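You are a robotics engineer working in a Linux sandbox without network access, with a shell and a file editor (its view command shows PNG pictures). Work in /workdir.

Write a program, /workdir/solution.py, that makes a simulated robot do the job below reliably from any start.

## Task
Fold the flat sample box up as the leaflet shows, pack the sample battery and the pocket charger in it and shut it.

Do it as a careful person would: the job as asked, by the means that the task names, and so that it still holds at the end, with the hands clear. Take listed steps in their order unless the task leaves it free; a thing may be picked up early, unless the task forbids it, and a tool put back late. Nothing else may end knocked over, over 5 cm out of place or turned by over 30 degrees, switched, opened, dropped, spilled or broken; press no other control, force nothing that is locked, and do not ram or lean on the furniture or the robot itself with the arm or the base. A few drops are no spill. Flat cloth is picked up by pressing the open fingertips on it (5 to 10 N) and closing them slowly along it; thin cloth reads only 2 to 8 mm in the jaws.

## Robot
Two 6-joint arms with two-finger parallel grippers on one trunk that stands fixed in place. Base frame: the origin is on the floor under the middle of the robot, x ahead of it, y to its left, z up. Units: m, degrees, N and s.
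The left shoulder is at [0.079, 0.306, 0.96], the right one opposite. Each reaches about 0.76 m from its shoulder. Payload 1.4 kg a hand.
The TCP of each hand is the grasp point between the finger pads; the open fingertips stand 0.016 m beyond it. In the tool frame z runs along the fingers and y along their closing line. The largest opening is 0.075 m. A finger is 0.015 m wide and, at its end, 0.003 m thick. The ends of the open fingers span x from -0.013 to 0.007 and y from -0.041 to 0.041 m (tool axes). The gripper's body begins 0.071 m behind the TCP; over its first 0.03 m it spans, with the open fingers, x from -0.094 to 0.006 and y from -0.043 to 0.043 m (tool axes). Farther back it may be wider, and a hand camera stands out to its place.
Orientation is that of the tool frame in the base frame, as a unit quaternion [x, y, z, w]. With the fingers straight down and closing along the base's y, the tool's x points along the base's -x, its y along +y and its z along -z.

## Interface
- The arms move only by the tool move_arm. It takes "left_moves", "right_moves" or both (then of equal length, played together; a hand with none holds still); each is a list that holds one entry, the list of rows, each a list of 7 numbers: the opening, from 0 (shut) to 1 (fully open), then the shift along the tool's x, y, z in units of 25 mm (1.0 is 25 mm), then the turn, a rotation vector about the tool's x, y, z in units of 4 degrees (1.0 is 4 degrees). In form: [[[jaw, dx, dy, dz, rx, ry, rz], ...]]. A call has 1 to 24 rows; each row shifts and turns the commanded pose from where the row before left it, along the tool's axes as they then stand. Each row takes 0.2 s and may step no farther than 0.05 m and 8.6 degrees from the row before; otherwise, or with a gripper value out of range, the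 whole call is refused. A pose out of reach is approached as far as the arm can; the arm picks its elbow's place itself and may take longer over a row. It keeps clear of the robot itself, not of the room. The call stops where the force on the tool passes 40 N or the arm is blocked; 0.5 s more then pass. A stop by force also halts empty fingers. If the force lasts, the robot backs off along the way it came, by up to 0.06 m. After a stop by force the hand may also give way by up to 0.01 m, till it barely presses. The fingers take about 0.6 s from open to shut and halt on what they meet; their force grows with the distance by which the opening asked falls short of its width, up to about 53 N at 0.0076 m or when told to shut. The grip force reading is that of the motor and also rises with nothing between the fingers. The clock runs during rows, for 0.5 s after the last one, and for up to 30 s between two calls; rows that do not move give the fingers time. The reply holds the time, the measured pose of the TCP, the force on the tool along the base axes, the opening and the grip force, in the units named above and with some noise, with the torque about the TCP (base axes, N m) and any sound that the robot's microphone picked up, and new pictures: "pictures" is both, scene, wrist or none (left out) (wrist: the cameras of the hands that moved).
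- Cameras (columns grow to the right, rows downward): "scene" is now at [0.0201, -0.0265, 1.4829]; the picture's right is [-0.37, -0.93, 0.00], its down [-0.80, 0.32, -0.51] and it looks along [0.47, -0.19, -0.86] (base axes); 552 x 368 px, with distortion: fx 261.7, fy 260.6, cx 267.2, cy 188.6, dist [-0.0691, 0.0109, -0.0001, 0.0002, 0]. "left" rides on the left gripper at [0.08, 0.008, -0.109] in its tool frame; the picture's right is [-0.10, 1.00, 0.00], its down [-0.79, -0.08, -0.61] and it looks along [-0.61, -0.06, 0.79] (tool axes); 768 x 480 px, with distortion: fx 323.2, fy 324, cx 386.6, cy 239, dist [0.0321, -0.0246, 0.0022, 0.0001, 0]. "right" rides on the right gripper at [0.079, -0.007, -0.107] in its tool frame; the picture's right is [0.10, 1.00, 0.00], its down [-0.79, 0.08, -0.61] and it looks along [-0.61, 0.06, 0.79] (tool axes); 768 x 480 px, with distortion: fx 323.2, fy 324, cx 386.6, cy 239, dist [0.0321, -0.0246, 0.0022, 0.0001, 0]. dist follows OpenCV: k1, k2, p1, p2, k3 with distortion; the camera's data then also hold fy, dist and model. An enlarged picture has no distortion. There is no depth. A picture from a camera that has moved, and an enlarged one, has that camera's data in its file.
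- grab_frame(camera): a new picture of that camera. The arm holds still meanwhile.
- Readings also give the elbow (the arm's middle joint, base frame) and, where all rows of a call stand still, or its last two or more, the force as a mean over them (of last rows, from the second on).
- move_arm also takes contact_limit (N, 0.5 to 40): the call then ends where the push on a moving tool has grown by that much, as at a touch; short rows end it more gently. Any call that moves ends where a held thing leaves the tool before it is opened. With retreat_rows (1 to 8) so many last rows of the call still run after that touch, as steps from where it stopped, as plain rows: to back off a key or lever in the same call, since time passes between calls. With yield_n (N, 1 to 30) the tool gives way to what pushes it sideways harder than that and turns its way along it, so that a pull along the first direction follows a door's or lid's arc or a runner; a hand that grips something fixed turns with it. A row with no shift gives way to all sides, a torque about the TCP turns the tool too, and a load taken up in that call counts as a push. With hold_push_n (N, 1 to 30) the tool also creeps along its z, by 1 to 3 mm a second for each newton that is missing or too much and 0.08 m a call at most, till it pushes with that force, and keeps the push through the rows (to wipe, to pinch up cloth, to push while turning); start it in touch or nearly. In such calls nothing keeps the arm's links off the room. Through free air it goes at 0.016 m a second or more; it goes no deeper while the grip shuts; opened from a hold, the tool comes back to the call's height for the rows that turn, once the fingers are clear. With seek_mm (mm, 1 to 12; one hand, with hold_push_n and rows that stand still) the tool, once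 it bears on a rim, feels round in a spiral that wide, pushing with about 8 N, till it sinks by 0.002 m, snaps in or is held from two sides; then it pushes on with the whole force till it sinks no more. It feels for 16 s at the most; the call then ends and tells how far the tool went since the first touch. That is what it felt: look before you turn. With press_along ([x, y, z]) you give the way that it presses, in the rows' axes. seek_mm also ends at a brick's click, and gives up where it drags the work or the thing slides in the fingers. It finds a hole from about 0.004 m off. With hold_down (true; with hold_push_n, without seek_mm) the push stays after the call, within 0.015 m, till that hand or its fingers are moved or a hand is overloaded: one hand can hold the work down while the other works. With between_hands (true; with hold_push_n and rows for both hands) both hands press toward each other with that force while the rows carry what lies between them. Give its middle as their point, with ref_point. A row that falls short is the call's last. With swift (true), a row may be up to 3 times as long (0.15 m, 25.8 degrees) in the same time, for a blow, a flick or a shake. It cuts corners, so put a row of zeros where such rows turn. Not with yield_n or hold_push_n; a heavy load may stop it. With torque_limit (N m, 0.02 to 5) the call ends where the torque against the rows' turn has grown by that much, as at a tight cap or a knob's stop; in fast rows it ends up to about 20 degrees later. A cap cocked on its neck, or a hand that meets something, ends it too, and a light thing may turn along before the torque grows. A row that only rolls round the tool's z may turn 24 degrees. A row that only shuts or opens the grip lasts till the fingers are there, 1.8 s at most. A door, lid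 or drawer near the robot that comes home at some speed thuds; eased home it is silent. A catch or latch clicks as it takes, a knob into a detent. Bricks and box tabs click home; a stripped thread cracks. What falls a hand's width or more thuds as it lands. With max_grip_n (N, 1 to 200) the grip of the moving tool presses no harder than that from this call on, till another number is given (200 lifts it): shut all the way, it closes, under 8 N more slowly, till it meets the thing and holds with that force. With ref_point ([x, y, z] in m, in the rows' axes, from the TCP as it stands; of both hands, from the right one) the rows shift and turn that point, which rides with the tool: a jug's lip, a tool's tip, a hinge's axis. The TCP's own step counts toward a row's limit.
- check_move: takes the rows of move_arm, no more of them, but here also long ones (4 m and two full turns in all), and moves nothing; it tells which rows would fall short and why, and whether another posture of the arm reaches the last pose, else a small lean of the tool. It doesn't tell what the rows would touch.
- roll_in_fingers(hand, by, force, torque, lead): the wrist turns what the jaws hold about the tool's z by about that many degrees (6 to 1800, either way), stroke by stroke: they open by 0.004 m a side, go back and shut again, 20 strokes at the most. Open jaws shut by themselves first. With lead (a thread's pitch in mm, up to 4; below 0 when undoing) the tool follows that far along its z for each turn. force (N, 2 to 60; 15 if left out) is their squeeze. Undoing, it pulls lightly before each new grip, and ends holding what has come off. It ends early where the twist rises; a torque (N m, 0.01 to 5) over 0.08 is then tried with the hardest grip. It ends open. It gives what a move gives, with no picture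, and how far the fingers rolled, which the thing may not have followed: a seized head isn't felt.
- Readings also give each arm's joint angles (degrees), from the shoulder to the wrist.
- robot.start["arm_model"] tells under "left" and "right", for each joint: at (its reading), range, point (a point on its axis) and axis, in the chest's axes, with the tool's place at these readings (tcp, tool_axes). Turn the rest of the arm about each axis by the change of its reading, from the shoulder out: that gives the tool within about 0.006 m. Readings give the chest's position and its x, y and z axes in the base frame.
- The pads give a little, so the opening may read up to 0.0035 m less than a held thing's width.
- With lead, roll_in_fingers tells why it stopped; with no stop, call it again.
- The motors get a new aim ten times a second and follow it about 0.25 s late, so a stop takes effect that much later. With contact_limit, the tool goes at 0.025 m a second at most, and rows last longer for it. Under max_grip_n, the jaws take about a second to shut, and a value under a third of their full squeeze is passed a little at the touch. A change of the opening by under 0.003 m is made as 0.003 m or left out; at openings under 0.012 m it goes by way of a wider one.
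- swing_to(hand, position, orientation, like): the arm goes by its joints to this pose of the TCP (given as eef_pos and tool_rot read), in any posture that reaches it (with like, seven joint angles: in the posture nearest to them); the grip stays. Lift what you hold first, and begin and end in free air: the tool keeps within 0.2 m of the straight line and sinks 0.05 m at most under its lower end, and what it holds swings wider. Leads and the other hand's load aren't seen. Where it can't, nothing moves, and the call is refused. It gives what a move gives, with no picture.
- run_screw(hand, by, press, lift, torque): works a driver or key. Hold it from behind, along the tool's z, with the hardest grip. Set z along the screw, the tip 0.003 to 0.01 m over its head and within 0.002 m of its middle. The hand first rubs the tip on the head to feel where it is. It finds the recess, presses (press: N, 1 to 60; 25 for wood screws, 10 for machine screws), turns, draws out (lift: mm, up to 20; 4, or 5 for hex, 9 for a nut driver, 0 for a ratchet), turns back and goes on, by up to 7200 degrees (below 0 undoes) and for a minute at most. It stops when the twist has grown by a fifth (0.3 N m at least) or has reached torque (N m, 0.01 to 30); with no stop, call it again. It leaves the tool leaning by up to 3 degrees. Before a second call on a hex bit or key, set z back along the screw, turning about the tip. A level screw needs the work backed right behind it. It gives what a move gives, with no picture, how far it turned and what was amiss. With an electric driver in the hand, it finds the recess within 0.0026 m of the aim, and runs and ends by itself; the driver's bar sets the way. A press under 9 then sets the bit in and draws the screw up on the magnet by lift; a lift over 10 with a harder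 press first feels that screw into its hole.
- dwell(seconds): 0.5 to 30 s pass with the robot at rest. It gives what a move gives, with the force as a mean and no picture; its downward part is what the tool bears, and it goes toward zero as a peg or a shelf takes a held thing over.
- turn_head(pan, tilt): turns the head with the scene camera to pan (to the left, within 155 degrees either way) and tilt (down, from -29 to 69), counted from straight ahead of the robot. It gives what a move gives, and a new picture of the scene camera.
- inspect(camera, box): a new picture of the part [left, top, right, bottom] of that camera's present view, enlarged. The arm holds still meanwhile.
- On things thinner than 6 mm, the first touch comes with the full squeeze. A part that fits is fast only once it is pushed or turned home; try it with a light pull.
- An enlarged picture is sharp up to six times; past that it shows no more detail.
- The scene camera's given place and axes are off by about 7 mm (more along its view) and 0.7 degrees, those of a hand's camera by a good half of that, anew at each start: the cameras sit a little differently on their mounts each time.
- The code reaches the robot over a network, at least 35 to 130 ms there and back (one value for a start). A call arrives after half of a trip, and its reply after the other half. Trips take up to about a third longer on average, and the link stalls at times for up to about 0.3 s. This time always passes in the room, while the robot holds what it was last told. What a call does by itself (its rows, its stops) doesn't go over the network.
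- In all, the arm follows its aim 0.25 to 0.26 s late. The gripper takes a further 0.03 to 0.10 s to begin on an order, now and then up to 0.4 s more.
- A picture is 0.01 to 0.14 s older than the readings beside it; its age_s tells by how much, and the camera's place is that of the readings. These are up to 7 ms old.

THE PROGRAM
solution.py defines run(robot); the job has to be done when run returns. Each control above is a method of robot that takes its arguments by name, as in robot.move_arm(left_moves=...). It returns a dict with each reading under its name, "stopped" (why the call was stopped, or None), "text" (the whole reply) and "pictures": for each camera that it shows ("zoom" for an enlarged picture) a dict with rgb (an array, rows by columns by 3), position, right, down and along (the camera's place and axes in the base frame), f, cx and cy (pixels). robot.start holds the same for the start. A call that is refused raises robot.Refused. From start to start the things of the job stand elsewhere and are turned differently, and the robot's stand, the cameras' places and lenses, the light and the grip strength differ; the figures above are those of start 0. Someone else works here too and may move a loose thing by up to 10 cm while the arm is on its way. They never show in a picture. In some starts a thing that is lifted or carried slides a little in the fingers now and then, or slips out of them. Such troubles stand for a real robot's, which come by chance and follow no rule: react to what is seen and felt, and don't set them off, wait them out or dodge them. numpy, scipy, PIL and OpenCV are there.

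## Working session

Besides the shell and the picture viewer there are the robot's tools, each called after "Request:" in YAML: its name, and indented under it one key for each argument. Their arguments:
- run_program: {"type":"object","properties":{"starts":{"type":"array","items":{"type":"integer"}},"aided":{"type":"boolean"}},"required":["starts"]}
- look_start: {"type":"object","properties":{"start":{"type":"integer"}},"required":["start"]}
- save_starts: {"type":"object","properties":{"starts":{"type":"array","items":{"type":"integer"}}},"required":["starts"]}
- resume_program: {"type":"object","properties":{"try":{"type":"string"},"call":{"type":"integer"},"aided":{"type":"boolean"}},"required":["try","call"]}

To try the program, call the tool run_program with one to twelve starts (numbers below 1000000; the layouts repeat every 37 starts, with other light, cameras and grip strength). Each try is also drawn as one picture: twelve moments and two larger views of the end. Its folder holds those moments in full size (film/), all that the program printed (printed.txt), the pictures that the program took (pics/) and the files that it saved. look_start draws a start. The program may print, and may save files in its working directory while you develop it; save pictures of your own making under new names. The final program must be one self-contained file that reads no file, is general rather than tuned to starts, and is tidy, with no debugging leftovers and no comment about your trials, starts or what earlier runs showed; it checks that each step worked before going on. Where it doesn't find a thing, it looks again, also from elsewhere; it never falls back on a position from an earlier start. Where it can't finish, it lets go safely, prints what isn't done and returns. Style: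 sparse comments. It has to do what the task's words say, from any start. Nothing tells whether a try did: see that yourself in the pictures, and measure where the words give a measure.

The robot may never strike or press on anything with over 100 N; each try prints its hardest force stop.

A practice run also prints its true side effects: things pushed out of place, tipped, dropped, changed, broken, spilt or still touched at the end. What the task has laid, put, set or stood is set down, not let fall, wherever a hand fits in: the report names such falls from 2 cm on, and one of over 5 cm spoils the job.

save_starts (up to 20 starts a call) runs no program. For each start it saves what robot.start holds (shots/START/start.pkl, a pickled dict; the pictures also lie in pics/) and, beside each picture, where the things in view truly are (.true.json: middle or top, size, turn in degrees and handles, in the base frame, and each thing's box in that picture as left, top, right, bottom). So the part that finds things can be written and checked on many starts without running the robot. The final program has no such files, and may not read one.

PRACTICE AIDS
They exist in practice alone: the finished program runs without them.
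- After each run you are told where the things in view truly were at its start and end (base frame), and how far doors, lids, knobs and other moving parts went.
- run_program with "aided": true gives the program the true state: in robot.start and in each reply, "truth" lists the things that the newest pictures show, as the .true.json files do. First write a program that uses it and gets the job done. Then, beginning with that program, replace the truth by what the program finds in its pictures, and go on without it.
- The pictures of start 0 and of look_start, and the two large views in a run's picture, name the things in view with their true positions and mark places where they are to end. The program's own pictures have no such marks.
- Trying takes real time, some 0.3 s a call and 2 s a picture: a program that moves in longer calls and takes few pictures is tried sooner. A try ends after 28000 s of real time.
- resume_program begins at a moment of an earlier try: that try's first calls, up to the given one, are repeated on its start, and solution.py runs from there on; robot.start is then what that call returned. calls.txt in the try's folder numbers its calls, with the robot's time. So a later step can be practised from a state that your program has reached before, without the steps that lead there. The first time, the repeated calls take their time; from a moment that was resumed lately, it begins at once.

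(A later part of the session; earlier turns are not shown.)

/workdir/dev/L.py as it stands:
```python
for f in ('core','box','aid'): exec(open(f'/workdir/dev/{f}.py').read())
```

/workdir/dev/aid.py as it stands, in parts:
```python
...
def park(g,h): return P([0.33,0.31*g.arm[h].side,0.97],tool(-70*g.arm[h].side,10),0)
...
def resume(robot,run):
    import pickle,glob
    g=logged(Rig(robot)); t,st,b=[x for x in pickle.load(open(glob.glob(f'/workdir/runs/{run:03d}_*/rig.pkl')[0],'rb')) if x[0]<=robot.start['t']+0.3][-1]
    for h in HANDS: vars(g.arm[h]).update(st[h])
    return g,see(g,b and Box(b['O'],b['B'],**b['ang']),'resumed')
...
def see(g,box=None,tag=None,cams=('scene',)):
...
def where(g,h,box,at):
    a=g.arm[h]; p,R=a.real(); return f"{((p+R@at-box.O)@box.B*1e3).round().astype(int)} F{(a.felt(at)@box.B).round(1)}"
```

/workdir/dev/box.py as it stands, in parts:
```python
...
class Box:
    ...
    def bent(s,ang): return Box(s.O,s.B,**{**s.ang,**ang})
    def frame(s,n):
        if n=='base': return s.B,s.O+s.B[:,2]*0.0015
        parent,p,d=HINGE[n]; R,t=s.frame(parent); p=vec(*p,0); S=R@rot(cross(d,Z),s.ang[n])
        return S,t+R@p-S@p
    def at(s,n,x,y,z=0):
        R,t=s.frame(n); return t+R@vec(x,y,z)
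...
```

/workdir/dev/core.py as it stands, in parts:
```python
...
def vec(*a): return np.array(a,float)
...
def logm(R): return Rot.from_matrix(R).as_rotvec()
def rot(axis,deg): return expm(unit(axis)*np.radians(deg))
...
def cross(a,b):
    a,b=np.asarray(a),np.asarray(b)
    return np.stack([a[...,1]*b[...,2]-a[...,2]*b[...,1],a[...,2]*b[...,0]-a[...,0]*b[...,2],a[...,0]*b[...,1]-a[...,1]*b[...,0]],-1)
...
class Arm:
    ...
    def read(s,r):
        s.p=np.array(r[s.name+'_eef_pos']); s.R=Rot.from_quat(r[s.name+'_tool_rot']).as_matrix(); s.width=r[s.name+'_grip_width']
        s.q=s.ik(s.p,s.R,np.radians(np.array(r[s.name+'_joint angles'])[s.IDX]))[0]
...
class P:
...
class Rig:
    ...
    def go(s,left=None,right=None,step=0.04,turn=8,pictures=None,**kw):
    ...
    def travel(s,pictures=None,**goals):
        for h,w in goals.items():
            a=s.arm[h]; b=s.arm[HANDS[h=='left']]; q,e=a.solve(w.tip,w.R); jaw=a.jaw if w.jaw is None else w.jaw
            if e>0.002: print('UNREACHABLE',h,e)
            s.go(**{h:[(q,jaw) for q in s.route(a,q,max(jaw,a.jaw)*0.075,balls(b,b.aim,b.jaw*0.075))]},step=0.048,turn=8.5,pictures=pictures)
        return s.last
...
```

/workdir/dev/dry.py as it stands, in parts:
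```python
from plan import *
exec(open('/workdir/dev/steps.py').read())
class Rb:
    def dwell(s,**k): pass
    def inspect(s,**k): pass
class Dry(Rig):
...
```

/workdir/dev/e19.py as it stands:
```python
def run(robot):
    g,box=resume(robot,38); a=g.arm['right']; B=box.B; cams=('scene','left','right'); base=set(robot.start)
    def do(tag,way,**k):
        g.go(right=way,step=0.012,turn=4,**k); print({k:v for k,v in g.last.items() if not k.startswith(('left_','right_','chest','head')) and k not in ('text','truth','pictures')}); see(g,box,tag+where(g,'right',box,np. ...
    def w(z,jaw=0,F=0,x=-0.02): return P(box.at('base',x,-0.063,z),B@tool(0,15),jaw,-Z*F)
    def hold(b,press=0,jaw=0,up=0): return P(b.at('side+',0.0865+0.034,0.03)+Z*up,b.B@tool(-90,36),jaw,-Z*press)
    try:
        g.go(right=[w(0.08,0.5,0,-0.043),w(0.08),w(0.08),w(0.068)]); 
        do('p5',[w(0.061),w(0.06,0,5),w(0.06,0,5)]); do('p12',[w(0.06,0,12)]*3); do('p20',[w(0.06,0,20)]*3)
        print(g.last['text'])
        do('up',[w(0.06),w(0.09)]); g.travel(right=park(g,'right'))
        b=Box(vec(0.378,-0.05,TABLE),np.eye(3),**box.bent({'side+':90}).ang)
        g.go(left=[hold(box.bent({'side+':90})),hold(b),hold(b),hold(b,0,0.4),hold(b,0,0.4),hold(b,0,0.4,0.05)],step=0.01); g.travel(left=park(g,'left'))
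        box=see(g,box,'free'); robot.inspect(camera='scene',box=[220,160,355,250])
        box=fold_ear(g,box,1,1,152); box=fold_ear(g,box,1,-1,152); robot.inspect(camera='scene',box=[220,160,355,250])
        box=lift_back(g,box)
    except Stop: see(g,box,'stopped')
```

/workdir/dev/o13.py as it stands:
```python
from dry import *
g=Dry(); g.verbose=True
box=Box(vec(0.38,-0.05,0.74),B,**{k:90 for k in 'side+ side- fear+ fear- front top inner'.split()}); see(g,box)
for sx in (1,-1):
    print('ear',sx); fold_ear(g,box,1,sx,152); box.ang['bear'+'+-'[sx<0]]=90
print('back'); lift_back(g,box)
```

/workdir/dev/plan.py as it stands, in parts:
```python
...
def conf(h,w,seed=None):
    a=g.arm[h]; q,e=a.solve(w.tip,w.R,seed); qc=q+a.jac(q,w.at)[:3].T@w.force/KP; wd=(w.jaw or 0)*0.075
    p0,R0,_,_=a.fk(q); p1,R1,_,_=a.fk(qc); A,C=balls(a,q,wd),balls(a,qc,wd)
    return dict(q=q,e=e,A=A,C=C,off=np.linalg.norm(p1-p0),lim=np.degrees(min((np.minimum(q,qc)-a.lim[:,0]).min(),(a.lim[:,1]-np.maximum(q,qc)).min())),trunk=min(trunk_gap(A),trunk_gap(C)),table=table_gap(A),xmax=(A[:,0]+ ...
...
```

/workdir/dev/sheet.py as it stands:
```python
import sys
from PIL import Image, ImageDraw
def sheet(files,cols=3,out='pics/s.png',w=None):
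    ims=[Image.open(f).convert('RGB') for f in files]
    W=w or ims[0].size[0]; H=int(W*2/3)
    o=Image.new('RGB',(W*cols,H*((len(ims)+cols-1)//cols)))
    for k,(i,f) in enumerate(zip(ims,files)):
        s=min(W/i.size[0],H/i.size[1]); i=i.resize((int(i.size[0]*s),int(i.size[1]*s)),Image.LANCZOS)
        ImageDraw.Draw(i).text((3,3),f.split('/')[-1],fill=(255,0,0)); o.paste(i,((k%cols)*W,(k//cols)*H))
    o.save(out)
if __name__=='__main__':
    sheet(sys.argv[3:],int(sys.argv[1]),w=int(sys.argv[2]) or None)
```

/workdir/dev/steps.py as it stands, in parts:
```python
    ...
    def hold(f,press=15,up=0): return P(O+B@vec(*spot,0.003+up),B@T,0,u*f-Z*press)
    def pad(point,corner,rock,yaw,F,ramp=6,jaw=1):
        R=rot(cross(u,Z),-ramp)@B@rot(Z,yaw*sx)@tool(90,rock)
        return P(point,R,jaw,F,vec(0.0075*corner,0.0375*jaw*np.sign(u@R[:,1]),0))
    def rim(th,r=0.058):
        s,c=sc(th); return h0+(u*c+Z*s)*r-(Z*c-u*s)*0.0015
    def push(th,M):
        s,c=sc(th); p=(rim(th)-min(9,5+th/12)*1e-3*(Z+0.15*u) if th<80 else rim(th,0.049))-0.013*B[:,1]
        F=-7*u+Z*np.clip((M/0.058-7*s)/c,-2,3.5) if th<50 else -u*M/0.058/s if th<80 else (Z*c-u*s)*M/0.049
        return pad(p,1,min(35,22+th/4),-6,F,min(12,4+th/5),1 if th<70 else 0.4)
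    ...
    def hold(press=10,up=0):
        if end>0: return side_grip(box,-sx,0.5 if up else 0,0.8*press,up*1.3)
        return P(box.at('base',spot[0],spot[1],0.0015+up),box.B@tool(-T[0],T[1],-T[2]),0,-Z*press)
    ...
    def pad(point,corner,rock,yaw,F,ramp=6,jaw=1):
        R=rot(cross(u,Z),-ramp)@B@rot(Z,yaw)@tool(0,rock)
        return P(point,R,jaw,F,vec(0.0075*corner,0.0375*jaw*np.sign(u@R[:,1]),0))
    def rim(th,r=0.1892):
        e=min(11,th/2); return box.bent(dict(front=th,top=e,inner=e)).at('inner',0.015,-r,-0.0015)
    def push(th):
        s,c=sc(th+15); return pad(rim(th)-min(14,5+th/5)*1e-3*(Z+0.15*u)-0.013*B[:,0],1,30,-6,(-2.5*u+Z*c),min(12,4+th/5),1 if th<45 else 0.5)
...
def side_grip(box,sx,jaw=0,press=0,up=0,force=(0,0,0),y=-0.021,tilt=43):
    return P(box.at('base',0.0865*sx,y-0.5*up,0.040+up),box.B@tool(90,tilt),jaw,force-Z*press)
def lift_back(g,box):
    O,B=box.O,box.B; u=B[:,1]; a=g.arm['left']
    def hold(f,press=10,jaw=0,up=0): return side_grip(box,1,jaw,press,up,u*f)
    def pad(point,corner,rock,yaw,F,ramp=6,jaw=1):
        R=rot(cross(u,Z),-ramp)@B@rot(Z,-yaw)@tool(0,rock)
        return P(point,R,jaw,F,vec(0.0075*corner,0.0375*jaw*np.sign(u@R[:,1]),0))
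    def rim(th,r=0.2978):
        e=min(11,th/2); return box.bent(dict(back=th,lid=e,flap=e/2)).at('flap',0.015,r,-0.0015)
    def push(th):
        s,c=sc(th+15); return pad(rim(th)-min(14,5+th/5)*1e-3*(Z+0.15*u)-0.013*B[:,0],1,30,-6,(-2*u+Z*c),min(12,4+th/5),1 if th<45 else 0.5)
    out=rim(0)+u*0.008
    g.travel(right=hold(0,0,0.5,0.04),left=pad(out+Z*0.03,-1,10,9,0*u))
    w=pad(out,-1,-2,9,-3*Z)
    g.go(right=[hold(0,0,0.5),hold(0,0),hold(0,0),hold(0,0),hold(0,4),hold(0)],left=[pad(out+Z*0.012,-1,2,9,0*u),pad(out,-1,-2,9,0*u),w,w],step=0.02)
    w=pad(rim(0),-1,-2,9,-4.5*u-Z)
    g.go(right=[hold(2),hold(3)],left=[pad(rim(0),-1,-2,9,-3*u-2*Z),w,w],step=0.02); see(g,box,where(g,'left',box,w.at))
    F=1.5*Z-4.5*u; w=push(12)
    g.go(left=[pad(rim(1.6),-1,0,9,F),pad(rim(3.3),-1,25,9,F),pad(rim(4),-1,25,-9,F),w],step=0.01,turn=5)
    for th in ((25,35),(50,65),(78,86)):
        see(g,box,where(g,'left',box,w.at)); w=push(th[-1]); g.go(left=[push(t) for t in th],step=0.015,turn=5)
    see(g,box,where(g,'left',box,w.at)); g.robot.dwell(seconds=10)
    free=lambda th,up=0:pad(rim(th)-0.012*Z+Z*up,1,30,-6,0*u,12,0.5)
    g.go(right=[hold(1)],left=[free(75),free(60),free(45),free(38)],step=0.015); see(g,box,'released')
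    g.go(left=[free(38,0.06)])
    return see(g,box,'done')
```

View /workdir/pics/s.png

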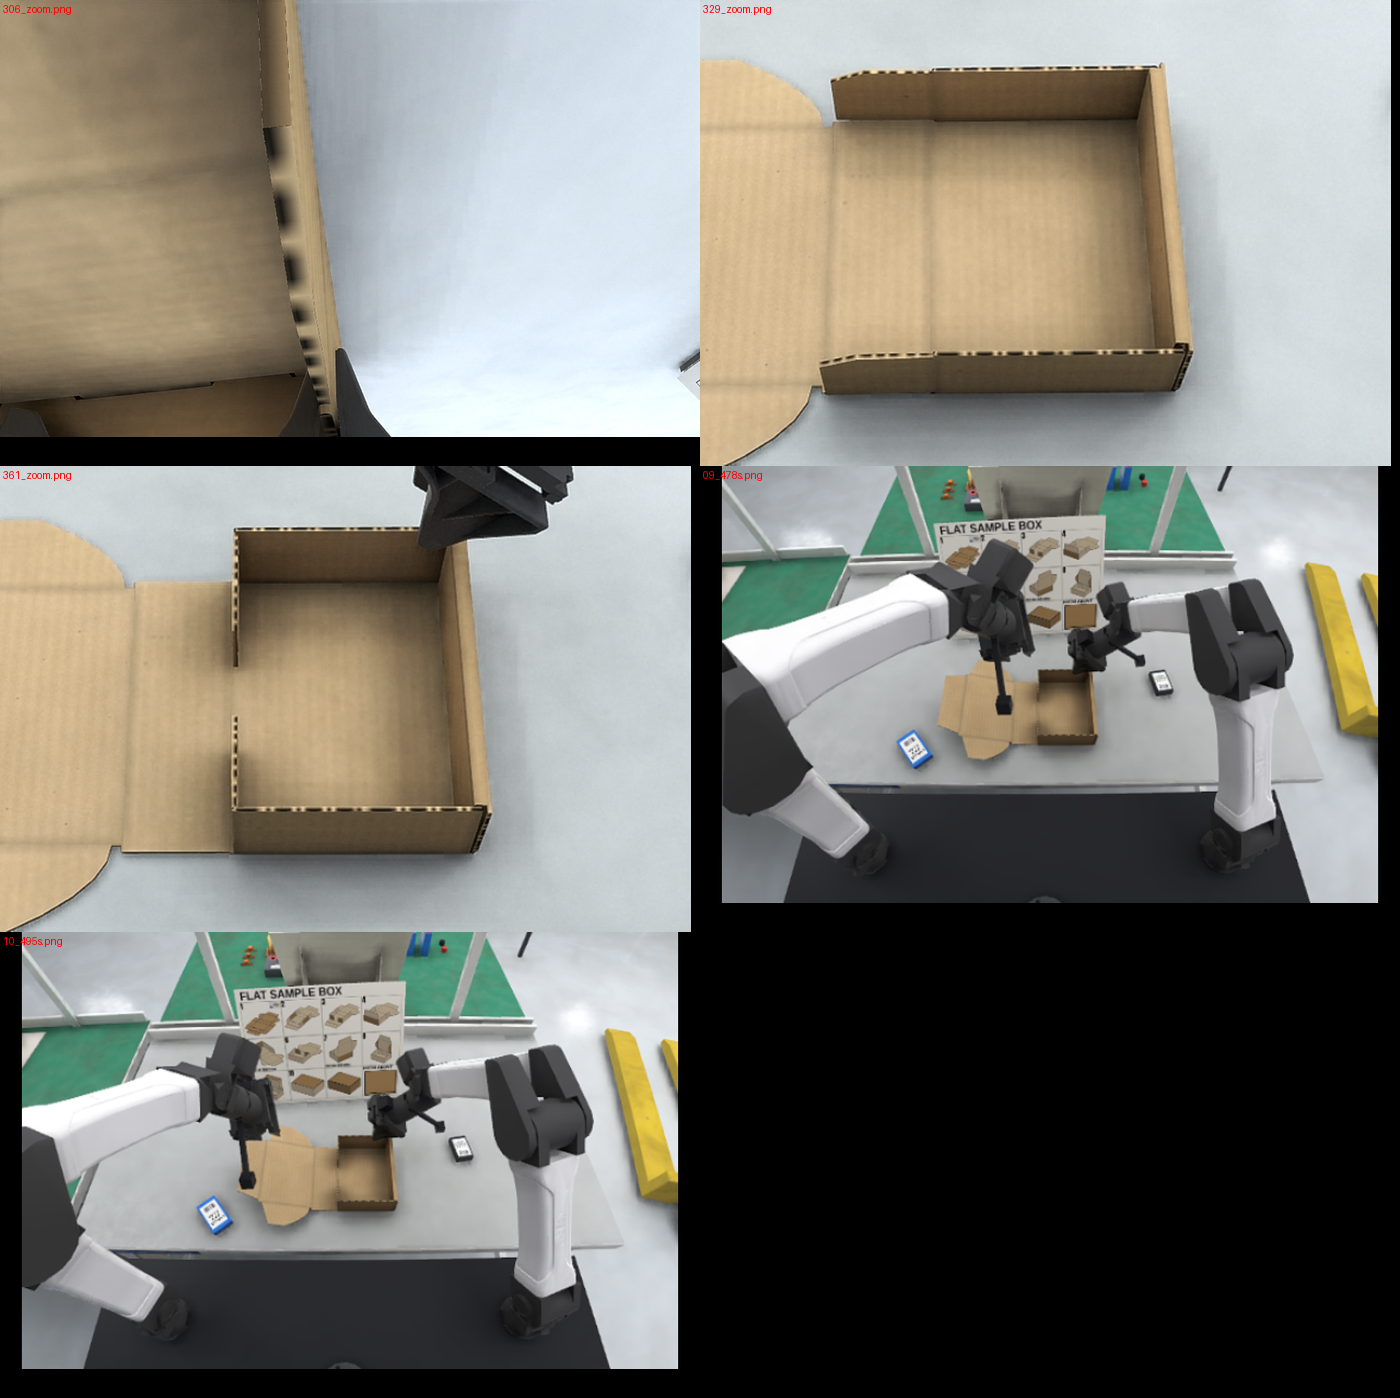

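```bash
cd /workdir
awk '{printf "%s:%s ", $1,$2}' runs/039_start5/calls.txt | tail -c 400; python3 - <<'E'
s=open('dev/steps.py').read()
i=s.index("    for th in ((25,35),(50,65),(78,86)):")
s=s[:i]+'''    g.go(left=[push(20),push(28)],step=0.015,turn=5); g.robot.dwell(seconds=3); see(g,box,where(g,'left',box,w.at))
    free=lambda th,up=0:pad(rim(th)-0.012*Z+Z*up+u*0.01,1,30,-6,0*u,12,1)
    g.go(right=[hold(1)],left=[free(20),free(8),free(8,0.05)],step=0.015); box=see(g,box,'edge up')
    def grip(back,lid,jaw=0.005,out=0,pull=0): return flap_grip(box.bent(dict(back=back,lid=lid,flap=0)),jaw,out,pull)
    b,l=box.ang['back'],box.ang['lid']
    g.travel(left=grip(b,l+4,0.8,0.04)); g.go(left=[grip(b,l+4,0.8)]+[grip(b,l+4)]*4)
    for way in (((20,14),(35,10),(50,8)),((65,6),(80,5),(91,4))):
        g.go(left=[grip(*k,pull=1.5) for k in way],step=0.02); see(g,box,where(g,'left',box,0*u))
    g.robot.dwell(seconds=10); see(g,box,'held')
    g.go(left=[grip(k,5) for k in (78,66,56)]+[grip(54,5,0.5)]*2+[grip(54,5,0.5,0.04)],step=0.02)
    return see(g,box,'done')
def flap_grip(b,jaw,out=0,pull=0,rock=20):
    F=b.frame('flap')[0]; z=-F[:,1]; x=-F[:,0]; R=np.c_[x,cross(z,x),z]@rot(Y,-rock)
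    return P(b.at('flap',0,0.272+out),R,jaw,F[:,1]*pull)
def fold_wing(g,box,sx,goal=152):
    k='wing'+('+' if sx>0 else '-'); b0,l0=box.ang['back'],box.ang['lid']; turn=10 if sx>0 else 25
    def grip(ph,jaw=0.005,out=0,turn=None):
        rise=np.interp(ph,(60,150),(0,max(0,76-b0-l0))) if sx>0 else 0; b=box.bent({'back':b0+rise,k:ph}); F=b.bent({k:ph if turn is None else turn}).frame(k)[0]
        z=-F[:,1]; d=F[:,0]*sx; x=-d; R=rot(cross(d,z),8 if sx>0 else 10)@np.c_[x,cross(z,x),z]
        return P(b.at(k,0.118*sx,0.208+out),R,jaw)
    g.travel(left=grip(0,0.6,0.045,turn)); g.go(left=[grip(0,0.6,0,turn)]+[grip(turn,0.3)]*2+[grip(turn)]*3,step=0.02)
    for ph in ((40,55,70,85),(100,115,130),(142,goal)):
        g.go(left=[grip(p) for p in ph],step=0.015); see(g,box,where(g,'left',box,0*Z))
    g.robot.dwell(seconds=10); see(g,box,'held')
    g.go(left=[grip(goal,0.1)]+[grip(p,j) for p,j in ((135,0.1),(120,0.2),(105,0.2),(92,0.3))]+[grip(90,0.4)]*2+[grip(90,0.4,0.045)],step=0.02)
    return see(g,box,'done')
def fold_flap(g,box):
    b0,l0=box.ang['back'],box.ang['lid']
    def grip(ph,jaw=0.005,out=0): return flap_grip(box.bent(dict(back=b0-np.interp(ph,(30,85),(0,b0+l0-45)),flap=ph)),jaw,out,0,15)
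    g.travel(left=grip(0,0.6,0.04)); g.go(left=[grip(0,0.6)]+[grip(0)]*4,step=0.02)
    g.go(left=[grip(p) for p in (15,30,45,60,72,82)],step=0.015); g.robot.dwell(seconds=8); see(g,box,'held')
    g.go(left=[grip(65),grip(50),grip(48,0.5),grip(48,0.5),grip(48,0.5,0.04)],step=0.02)
    return see(g,box,'done')
'''
open('dev/steps.py','w').write(s)
open('dev/o13.py','w').write('''from dry import *
g=Dry(); g.verbose=True
box=Box(vec(0.389,-0.052,0.74),B,**{k:90 for k in 'side+ side- fear+ fear- front top inner bear+ bear-'.split()},back=6,lid=13); see(g,box)
print('back'); lift_back(g,box); box.ang.update(back=54,lid=8)
for sx in (1,-1):
    print('wing',sx); fold_wing(g,box,sx); box.ang['wing'+'+-'[sx<0]]=90
print('flap'); fold_flap(g,box)
''')
E
cd dev; python3 o13.py
```

```text
295:411.1 296:411.2 297:414.8 298:416.6 299:420.5 300:420.6 301:422.6 302:428.1 303:429.3 304:432.3 305:433.9 306:435.2 307:437.4 308:438.8 309:440.0 310:450.6 311:450.7 312:454.7 313:456.7 314:460.8 315:460.9 316:461.0 317:461.8 318:464.6 319:467.8 320:469.2 321:469.4 322:473.5 323:473.6 324:475.8 325:475.9 326:478.2 327:478.3 328:480.3 329:480.4 330:491.0 331:495.1 332:495.1 333:496.4 334:496.5 back
  1 r 12 gap334 cgap334 trunk173 table103 lim17 off0 xmax572
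  2 l 15 gap223 cgap223 trunk98 table115 lim4 off0 xmax502
  3 lr 10 gap200 cgap200 trunk115 table63 lim47 off52 xmax572
  4 lr 4 gap192 cgap180 trunk123 table63 lim50 off46 xmax571
  5 l 17 gap192 cgap174 trunk70 table78 lim41 off26 xmax536
  6 l 7 gap156 cgap146 trunk77 table135 lim44 off13 xmax454
  7 lr 13 gap163 cgap161 trunk85 table63 lim41 off49 xmax571
  8 l 14 gap216 cgap221 trunk74 table74 lim20 off0 xmax481
  9 l 6 gap248 cgap251 trunk74 table58 lim20 off0 xmax466
  10 l 9 gap173 cgap185 trunk76 table78 lim25 off5 xmax468
  11 l 8 gap68 cgap78 trunk148 table233 lim16 off6 xmax461
  12 l 12 gap79 cgap98 trunk141 table226 lim22 off4 xmax459
wing 1
UNREACHABLE left 0.03839185197460501
! 13 l 17 gap118 cgap141 trunk186 table211 lim0 off0 xmax641
UNREACHABLE left 0.01731782336095734
UNREACHABLE left 0.018547394426155918
UNREACHABLE left 0.018547394426156286
UNREACHABLE left 0.01854739442615756
UNREACHABLE left 0.018547394426157108
UNREACHABLE left 0.018547394426155533
! 14 l 8 gap97 cgap108 trunk216 table173 lim0 off0 xmax668
UNREACHABLE left 0.01212720754841646
UNREACHABLE left 0.018289808527415987
! 15 l 11 gap51 cgap82 trunk216 table180 lim0 off0 xmax661
  16 l 6 gap40 cgap68 trunk211 table216 lim19 off0 xmax518
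  17 l 4 gap62 cgap74 trunk182 table203 lim5 off0 xmax520
  18 l 15 gap37 cgap66 trunk182 table203 lim5 off0 xmax524
wing -1
  19 l 15 gap97 cgap113 trunk57 table220 lim11 off0 xmax506
  20 l 8 gap188 cgap181 trunk32 table181 lim13 off0 xmax352
  21 l 8 gap144 cgap146 trunk59 table196 lim24 off0 xmax351
  22 l 6 gap98 cgap113 trunk118 table206 lim34 off0 xmax429
  23 l 4 gap98 cgap113 trunk149 table191 lim33 off0 xmax498
  24 l 15 gap98 cgap113 trunk102 table191 lim33 off0 xmax498
flap
  25 l 19 gap155 cgap164 trunk121 table271 lim24 off0 xmax460
  26 l 7 gap146 cgap161 trunk159 table236 lim45 off0 xmax467
  27 l 11 gap56 cgap60 trunk125 table188 lim8 off0 xmax472
  28 l 8 gap73 cgap77 trunk135 table203 lim12 off0 xmax474
```

```bash
cd /workdir/dev && cat > o15.py <<'E'
from plan import *
exec(open('steps.py').read())
ang={k:90 for k in 'side+ side- fear+ fear- bear+ bear- front top inner'.split()}
def grip(box,sx,ph,lean,out=0,turn=None):
    k='wing'+('+' if sx>0 else '-'); b=box.bent({k:ph}); F=box.bent({k:ph if turn is None else turn}).frame(k)[0]
    z=-F[:,1]; d=F[:,0]*sx; x=-d; R=rot(cross(d,z),lean)@np.c_[x,cross(z,x),z]
    return P(b.at(k,0.118*sx,0.208+out),R,0.04)
def score(c): return -99 if c['e']>0.001 else min(c['lim'],c['trunk']*1e3,(0.6-c['xmax'])*1e3)
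for yc in (-0.05,0,0.05,0.1):
  for yaw in (-15,0,15,30):
    box=Box(vec(0.40,yc,0.74),rot(Z,yaw),**ang,back=54,lid=8); out=[]
    for sx in (1,-1):
        best=[]
        for lean in (-10,0,10,20):
            t=10 if sx>0 else 25
            s=[score(conf('left',w)) for w in [grip(box,sx,0,lean,0.045,t)]+[grip(box,sx,ph,lean) for ph in (t,60,110,152)]]
            best.append((min(s),lean,np.round(s).astype(int).tolist()))
        out.append(max(best)[1:])
    h=[round(score(conf('right',side_grip(box,sx,0,8)))) for sx in (1,-1)]
    f=[round(score(conf('left',flap_grip(box.bent(dict(back=b,flap=82)),0,0,0,15)))) for b in (37,54)]
    print(yc,yaw,out,h,f)
E
python3 o15.py
```

```text
-0.05 -15 [(20, [-99, -99, -99, 22, -99]), (20, [-99, -99, 29, 18, -99])] [53, 30] [23, -99]
-0.05 0 [(20, [-99, -99, -99, 29, 5]), (20, [17, 22, 48, 25, 16])] [18, 36] [10, -99]
-0.05 15 [(-10, [49, 46, 57, 52, 6]), (10, [37, 38, 53, 44, 45])] [-11, 38] [-99, -99]
-0.05 30 [(10, [35, 37, 36, 47, 39]), (-10, [37, 38, 42, 44, 41])] [-30, 13] [-99, -99]
0 -15 [(20, [-99, -99, -99, 24, -99]), (20, [-99, -99, 22, 21, 2])] [56, 37] [33, 6]
0 0 [(20, [-99, -99, -99, 33, -99]), (20, [7, 14, 46, 26, 16])] [22, 41] [19, -99]
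0 15 [(0, [30, 0, 39, 47, 5]), (10, [30, 30, 47, 44, 43])] [-8, 47] [7, -99]
0 30 [(10, [31, 37, 36, 48, 32]), (0, [34, 34, 43, 48, 43])] [-99, 23] [-99, -99]
0.05 -15 [(20, [-99, -99, -99, 18, -99]), (20, [-99, -99, 12, 22, 3])] [59, 46] [42, 20]
0.05 0 [(20, [-99, -99, -99, 32, -99]), (20, [-99, 3, 38, 27, 15])] [25, 48] [28, -99]
0.05 15 [(10, [-21, -32, 22, 42, 3]), (20, [25, 23, 45, 32, 27])] [-5, 49] [16, -99]
0.05 30 [(10, [26, 34, 35, 48, 24]), (10, [31, 30, 44, 48, 49])] [-99, 32] [5, -99]
0.1 -15 [(20, [-99, -99, -99, 11, -99]), (20, [-99, -99, 1, 22, 3])] [62, 56] [50, 33]
0.1 0 [(20, [-99, -99, -99, 26, -99]), (20, [-99, -99, 27, 27, 14])] [29, 57] [37, 10]
0.1 15 [(20, [-99, -99, -16, 39, 0]), (20, [20, 17, 38, 31, 24])] [-2, 51] [23, -99]
0.1 30 [(10, [21, 29, 32, 47, 14]), (20, [27, 25, 43, 36, 35])] [-99, 40] [12, -99]
```

```bash
cd /workdir && python3 - <<'E'
s=open('dev/steps.py').read()
s=s.replace("return side_grip(box,1,jaw,press,up,u*f)","return side_grip(box,-1,jaw,press,up,u*f)")
s=s.replace("rise=np.interp(ph,(60,150),(0,max(0,76-b0-l0))) if sx>0 else 0; b=box.bent({'back':b0+rise,k:ph})","b=box.bent({k:ph})").replace("8 if sx>0 else 10)","5)").replace("turn=10 if sx>0 else 25","turn=10 if sx>0 else 20")
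s=s.replace("jaw,out,0,15)","jaw,out,0,30)")
s+='''def shift_tray(g,box,O,yaw):
    now=np.degrees(logm(box.B)[2]); b=lambda u:Box(box.O+(O-box.O)*u,rot(Z,now+(yaw-now)*u),**box.ang)
    g.go(right=[side_grip(box,-1,0,1)]+[side_grip(b(u),-1,0,1) for u in (0.33,0.66,1,1)]+[side_grip(b(1),-1,0,f) for f in (4,8)],step=0.012,turn=4)
    return see(g,b(1),'shifted')
'''
open('dev/steps.py','w').write(s)
open('dev/o13.py','w').write('''from dry import *
g=Dry(); g.verbose=True
box=Box(vec(0.389,-0.052,0.74),B,**{k:90 for k in 'side+ side- fear+ fear- front top inner bear+ bear-'.split()},back=6,lid=13); see(g,box)
print('back'); lift_back(g,box); box.ang.update(back=54,lid=8); box=shift_tray(g,box,vec(0.395,-0.04,0.74),22)
for sx in (1,-1):
    print('wing',sx); fold_wing(g,box,sx); box.ang['wing'+'+-'[sx<0]]=90
box=shift_tray(g,box,vec(0.39,-0.02,0.74),0)
print('flap'); fold_flap(g,box)
''')
open('dev/e20.py','w').write('''def run(robot):
    g,box=resume(robot,39)
    try:
        box=lift_back(g,box); box=shift_tray(g,box,vec(0.395,-0.04,0.74),22)
        for sx in (1,-1): box=fold_wing(g,box,sx)
        box=shift_tray(g,box,vec(0.39,-0.02,0.74),0); box=fold_flap(g,box)
        g.go(right=[side_grip(box,-1)]+[side_grip(box,-1,0.5)]*2+[side_grip(box,-1,0.5,0,0.04)])
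        g.travel(left=park(g,'left'),right=park(g,'right')); see(g,box,'end'); robot.inspect(camera='scene',box=[190,130,355,240])
    except Stop: see(g,box,'stopped')
''')
E
cd dev; python3 o13.py; cd ..; ./mk e20
```

```text
back
  1 r 9 gap314 cgap314 trunk92 table103 lim21 off0 xmax419
  2 l 15 gap236 cgap236 trunk98 table115 lim4 off0 xmax502
  3 lr 9 gap219 cgap219 trunk71 table63 lim33 off44 xmax539
  4 lr 4 gap217 cgap213 trunk73 table63 lim33 off35 xmax539
  5 l 17 gap198 cgap199 trunk70 table78 lim41 off26 xmax536
  6 l 7 gap171 cgap178 trunk77 table135 lim44 off13 xmax454
  7 lr 13 gap178 cgap193 trunk72 table63 lim33 off39 xmax469
  8 l 14 gap232 cgap250 trunk74 table74 lim20 off0 xmax481
  9 l 6 gap252 cgap266 trunk74 table58 lim20 off0 xmax466
  10 l 9 gap177 cgap202 trunk76 table78 lim25 off5 xmax468
  11 l 8 gap68 cgap85 trunk148 table233 lim16 off6 xmax461
  12 l 12 gap87 cgap100 trunk141 table226 lim22 off4 xmax459
  13 r 13 gap189 cgap192 trunk77 table63 lim29 off28 xmax456
wing 1
  14 l 5 gap195 cgap211 trunk181 table214 lim33 off0 xmax540
  15 l 8 gap198 cgap206 trunk200 table175 lim36 off0 xmax579
  16 l 10 gap148 cgap157 trunk198 table186 lim38 off0 xmax579
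  17 l 6 gap109 cgap123 trunk178 table205 lim45 off0 xmax487
  18 l 4 gap109 cgap123 trunk142 table193 lim24 off0 xmax441
  19 l 15 gap109 cgap122 trunk142 table193 lim24 off0 xmax491
wing -1
  20 l 11 gap112 cgap124 trunk27 table223 lim36 off0 xmax455
! 21 l 8 gap96 cgap99 trunk10 table183 lim33 off0 xmax292
  22 l 9 gap66 cgap78 trunk38 table192 lim39 off0 xmax331
  23 l 6 gap65 cgap78 trunk94 table205 lim53 off0 xmax389
  24 l 4 gap93 cgap99 trunk96 table193 lim54 off0 xmax398
  25 l 15 gap64 cgap77 trunk79 table193 lim45 off0 xmax398
  26 r 13 gap62 cgap64 trunk75 table63 lim29 off39 xmax456
flap
  27 l 18 gap73 cgap91 trunk100 table259 lim36 off0 xmax432
  28 l 7 gap151 cgap177 trunk121 table224 lim47 off0 xmax440
  29 l 11 gap52 cgap70 trunk89 table182 lim36 off0 xmax441
  30 l 8 gap77 cgap95 trunk98 table194 lim35 off0 xmax440
```

```bash
cd /workdir && python3 - <<'E'
for f in ('o13','e20'):
    s=open(f'dev/{f}.py').read()
    if f=='o13':
        s=s[:s.index('for sx')]+'''fold_wing(g,box,1); box.ang['wing+']=90; box=shift_tray(g,box,vec(0.395,-0.04,0.74),8); print('near'); fold_wing(g,box,-1); box.ang['wing-']=90
print('flap'); fold_flap(g,box)
'''
    else:
        s=s.replace("for sx in (1,-1): box=fold_wing(g,box,sx)","box=fold_wing(g,box,1)").replace("vec(0.39,-0.02,0.74),0); box","vec(0.395,-0.04,0.74),8); box=fold_wing(g,box,-1); box")
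    open(f'dev/{f}.py','w').write(s)
E
cd dev; python3 o13.py | tail -13; cd ..; ./mk e20
```

```text
  20 r 12 gap147 cgap149 trunk88 table63 lim29 off32 xmax456
near
  21 l 10 gap120 cgap133 trunk52 table223 lim16 off0 xmax454
  22 l 8 gap96 cgap103 trunk21 table183 lim17 off0 xmax341
  23 l 9 gap66 cgap83 trunk50 table192 lim27 off0 xmax345
  24 l 6 gap65 cgap83 trunk111 table205 lim46 off0 xmax412
  25 l 4 gap93 cgap103 trunk120 table193 lim46 off0 xmax466
  26 l 15 gap64 cgap82 trunk95 table193 lim41 off0 xmax466
flap
  27 l 16 gap115 cgap136 trunk114 table259 lim31 off0 xmax409
  28 l 7 gap151 cgap170 trunk109 table224 lim43 off0 xmax412
  29 l 11 gap51 cgap63 trunk81 table182 lim20 off0 xmax431
  30 l 8 gap74 cgap87 trunk89 table194 lim24 off0 xmax431
```

Request:
resume_program:
  try: "039_start5"
  call: 316
  aided: true

```text
start 5: the program ran to its end; ended at 599 s after 62 calls; force stops 0; side effects: none; picture: runs/040_start5/film.png
truly, at the start (base frame, m): flat sample box middle [0.386, -0.048, 0.741], turned 0.0 degrees; sample battery middle [0.291, 0.3, 0.748], turned 130.0 degrees; flat sample box inside top [0.386, -0.047, 0.743], turned 0.0 degrees; pocket charger middle [0.467, -0.303, 0.749], turned -81.0 degrees; flat sample box left lid wing middle [0.282, 0.141, 0.741], turned to 0.0 degrees (shut 90.0, open 0.0); flat sample box lid middle [0.386, 0.138, 0.741], turned to -0.0 degrees (shut 90.0, open 0.0); flat sample box left back ear middle [0.27, 0.044, 0.741], turned to 0.0 degrees (shut 90.0, open 0.0); flat sample box lid flap middle [0.386, 0.224, 0.741], turned to -0.0 degrees (shut 90.0, open 0.0); flat sample box back wall middle [0.386, 0.047, 0.741], turned to -0.0 degrees (shut 90.0, open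 0.0); flat sample box right lid wing middle [0.489, 0.141, 0.741], turned to 0.0 degrees (shut 90.0, open 0.0); flat sample box left side middle [0.27, -0.049, 0.741], turned to -0.0 degrees (shut 90.0, open 0.0); flat sample box right back ear middle [0.501, 0.044, 0.741], turned to 0.0 degrees (shut 90.0, open 0.0); flat sample box right side middle [0.502, -0.048, 0.741], turned to -0.0 degrees (shut 90.0, open 0.0); flat sample box left front ear middle [0.271, -0.141, 0.741], turned to -0.0 degrees (shut 90.0, open 0.0); flat sample box front wall middle [0.386, -0.144, 0.741], turned to -0.0 degrees (shut 90.0, open 0.0); flat sample box inner wall middle [0.386, -0.208, 0.741], turned to -0.0 degrees (shut 90.0, open 0.0)
truly, at the end (base frame, m): flat sample box middle [0.408, -0.047, 0.741], turned 6.0 degrees; sample battery middle [0.291, 0.3, 0.748], turned 130.0 degrees; flat sample box inside top [0.408, -0.045, 0.743], turned 6.0 degrees; pocket charger middle [0.467, -0.303, 0.749], turned -81.0 degrees; flat sample box lid flap middle [0.386, 0.16, 0.881], turned to 44.2 degrees (shut 90.0, open 0.0); flat sample box left lid wing middle [0.31, 0.09, 0.836], turned to 88.6 degrees (shut 90.0, open 0.0); flat sample box lid middle [0.391, 0.111, 0.818], turned to 0.0 degrees (shut 90.0, open 0.0); flat sample box wall top middle [0.415, -0.11, 0.8], turned to 80.6 degrees (shut 90.0, open 0.0); flat sample box left front ear middle [0.358, -0.116, 0.771], turned to 89.9 degrees (shut 90.0, open 0.0); flat sample box right lid wing middle [0.474, 0.109, 0.836], turned to 88.2 degrees (shut 90.0, open 0.0); flat sample box front wall middle [0.416, -0.113, 0.771], turned to 89.6 degrees (shut 90.0, open 0.0); flat sample box inner wall middle [0.415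, -0.106, 0.772], turned to 98.6 degrees (shut 90.0, open 0.0); flat sample box left side middle [0.322, -0.057, 0.771], turned to 88.6 degrees (shut 90.0, open 0.0); flat sample box back wall middle [0.399, 0.041, 0.76], turned to 39.6 degrees (shut 90.0, open 0.0); flat sample box left back ear middle [0.344, 0.009, 0.771], turned to 89.9 degrees (shut 90.0, open 0.0); flat sample box right back ear middle [0.458, 0.022, 0.771], turned to 89.4 degrees (shut 90.0, open 0.0)
truly, parts that move: flat sample box left lid wing turns from 90 (shut) to 0 (open) degrees: 0 at the start, 0 to 148.8 on the way, 88.6 at the end; flat sample box lid turns from 90 (shut) to 0 (open) degrees: -0 at the start, -11.7 to 15.7 on the way, 0 at the end; flat sample box left back ear turns from 90 (shut) to 0 (open) degrees: 0 at the start, -0.9 to 151 on the way, 89.9 at the end; flat sample box lid flap turns from 90 (shut) to 0 (open) degrees: -0 at the start, -17.8 to 77.5 on the way, 44.2 at the end; flat sample box back wall turns from 90 (shut) to 0 (open) degrees: -0 at the start, -0.2 to 87 on the way, 39.6 at the end; flat sample box right lid wing turns from 90 (shut) to 0 (open) degrees: 0 at the start, 0 to 148 on the way, 88.2 at the end; flat sample box left side turns from 90 (shut) to 0 (open) degrees: -0 at the start, -0 to 91.3 on the way, 88.6 at the end; flat sample box right back ear turns from 90 (shut) to 0 (open) degrees: 0 at the start, -1 to 150.4 on the way, 89.4 at the end
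inner99 back50 lid11 flap-5 bear+90 side-88 fear-90 bear-90
[  6  54 205] F[-1.1 -1.4  1.9] | [ 0.402 -0.054] -3 1 front90 top81 inner99 back87 lid10 bear+90 side-88 fear-90 bear-90
held | [ 0.402 -0.054] -2 1 front90 top81 inner99 back87 lid9 bear+90 side-88 fear-90 bear-90
done | [ 0.401 -0.053] -2 1 front90 top81 inner99 back41 lid3 side+90 bear+90 side-89 fear-90 bear-90
shifted | [ 0.397 -0.038] 22 0 front90 top81 inner99 back41 lid3 side+90 bear+90 side-89 fear-90 bear-90
[ 88 146 126] F[ 0.5 -1.9 -1.9] | [ 0.397 -0.038] 21 1 front90 top81 inner99 back43 lid3 side+90 bear+90 wing+82 side-90 fear-90 bear-90
[ 63 152 122] F[ 1.  -3.1 -3.5] | [ 0.397 -0.038] 22 2 front90 top81 inner99 back41 lid4 bear+90 wing+128 side-91 fear-90 bear-90
[ 55 160 114] F[ 2.5 -5.1 -5.2] | [ 0.397 -0.038] 22 2 front90 top81 inner99 back38 lid7 flap-18 bear+90 wing+148 side-91 fear-90 bear-90
held | [ 0.397 -0.038] 22 2 front90 top81 inner99 back38 lid7 flap-17 bear+90 wing+148 side-91 fear-90 bear-90
done | [ 0.399 -0.038] 21 2 front90 top81 inner99 back30 lid2 flap-6 side+90 bear+89 wing+88 side-91 fear-90 bear-90
shifted | [ 0.406 -0.044] 7 3 front90 top81 inner99 back31 lid2 flap-6 bear+89 wing+88 side-91 fear-90 bear-90
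UNREACHABLE left 0.06607071229684923
UNREACHABLE left 0.037558292635674506
UNREACHABLE left 0.022282811484823244
UNREACHABLE left 0.022282811484822494
UNREACHABLE left 0.022282811484822775
UNREACHABLE left 0.022282811484823094
UNREACHABLE left 0.022282811484823528
[-83 173 105] F[ 0.1 -5.8 -3.2] | [ 0.409 -0.046] 7 1 front90 top81 inner99 back38 lid-5 flap-6 bear+89 wing+88 side-89 fear-90 bear-90 wing-85
[-66 177  99] F[ 1.  -5.6 -2.7] | [ 0.409 -0.046] 7 1 front90 top81 inner99 back37 lid-4 flap-6 bear+89 wing+88 side-89 fear-90 bear-90 wing-131
[-60 182  91] F[ 1.6 -5.3 -1.9] | [ 0.409 -0.046] 7 0 front90 top81 inner99 back36 lid-5 flap-16 bear+89 wing+88 side-88 fear-90 bear-90 wing-149
held | [ 0.409 -0.046] 7 0 front90 top81 inner99 back36 lid-5 flap-15 bear+89 wing+88 side-88 fear-90 bear-90 wing-149
done | [ 0.409 -0.048] 6 0 front90 top81 inner99 back35 lid-2 flap-4 side+90 bear+89 side-89 fear-90 bear-90 wing-89
held | [ 0.408 -0.047] 6 0 front90 top81 inner99 back45 lid4 flap78 bear+89 wing+88 side-88 fear-90 bear-90 wing-89
done | [ 0.408 -0.047] 6 0 front90 top81 inner99 back40 flap44 bear+89 wing+88 side-89 fear-90 bear-90 wing-89
end | [ 0.408 -0.047] 6 0 front90 top81 inner99 back40 flap44 bear+89 wing+88 side-89 fear-90 bear-90 wing-89
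```

```bash
cd /workdir && head -7 runs/040_start5/printed.txt; tail -2 runs/040_start5/calls.txt; python3 dev/sheet.py 2 700 $(ls runs/040_start5/pics/*zoom.png | tail -1) runs/040_start5/film/07*
```

```text
resumed | [ 0.389 -0.052] 0 0 front90 top81 inner99 side+90 bear+90 side-91 fear-90 bear-90
[ 18 297   1] F[-0.  -3.9 -1.4] | [ 0.391 -0.052] -1 1 front90 top81 inner99 bear+90 side-91 fear-90 bear-90
[  9 249 133] F[-0.5 -2.3  0.6] | [ 0.391 -0.053] -1 1 front90 top81 inner99 back25 lid16 flap4 bear+90 side-90 fear-90 bear-90
edge up | [ 0.391 -0.053] -1 0 front90 top81 inner99 back5 bear+90 side-90 fear-90 bear-90
[ -3 181 163] F[-1.5  3.7  5.7] | [ 0.405 -0.058] -4 0 front90 top81 inner99 back50 lid11 flap-5 bear+90 side-88 fear-90 bear-90
[  6  54 205] F[-1.1 -1.4  1.9] | [ 0.402 -0.054] -3 1 front90 top81 inner99 back87 lid10 bear+90 side-88 fear-90 bear-90
held | [ 0.402 -0.054] -2 1 front90 top81 inner99 back87 lid9 bear+90 side-88 fear-90 bear-90
377 598.5 s grab_frame
378 598.5 s inspect
```

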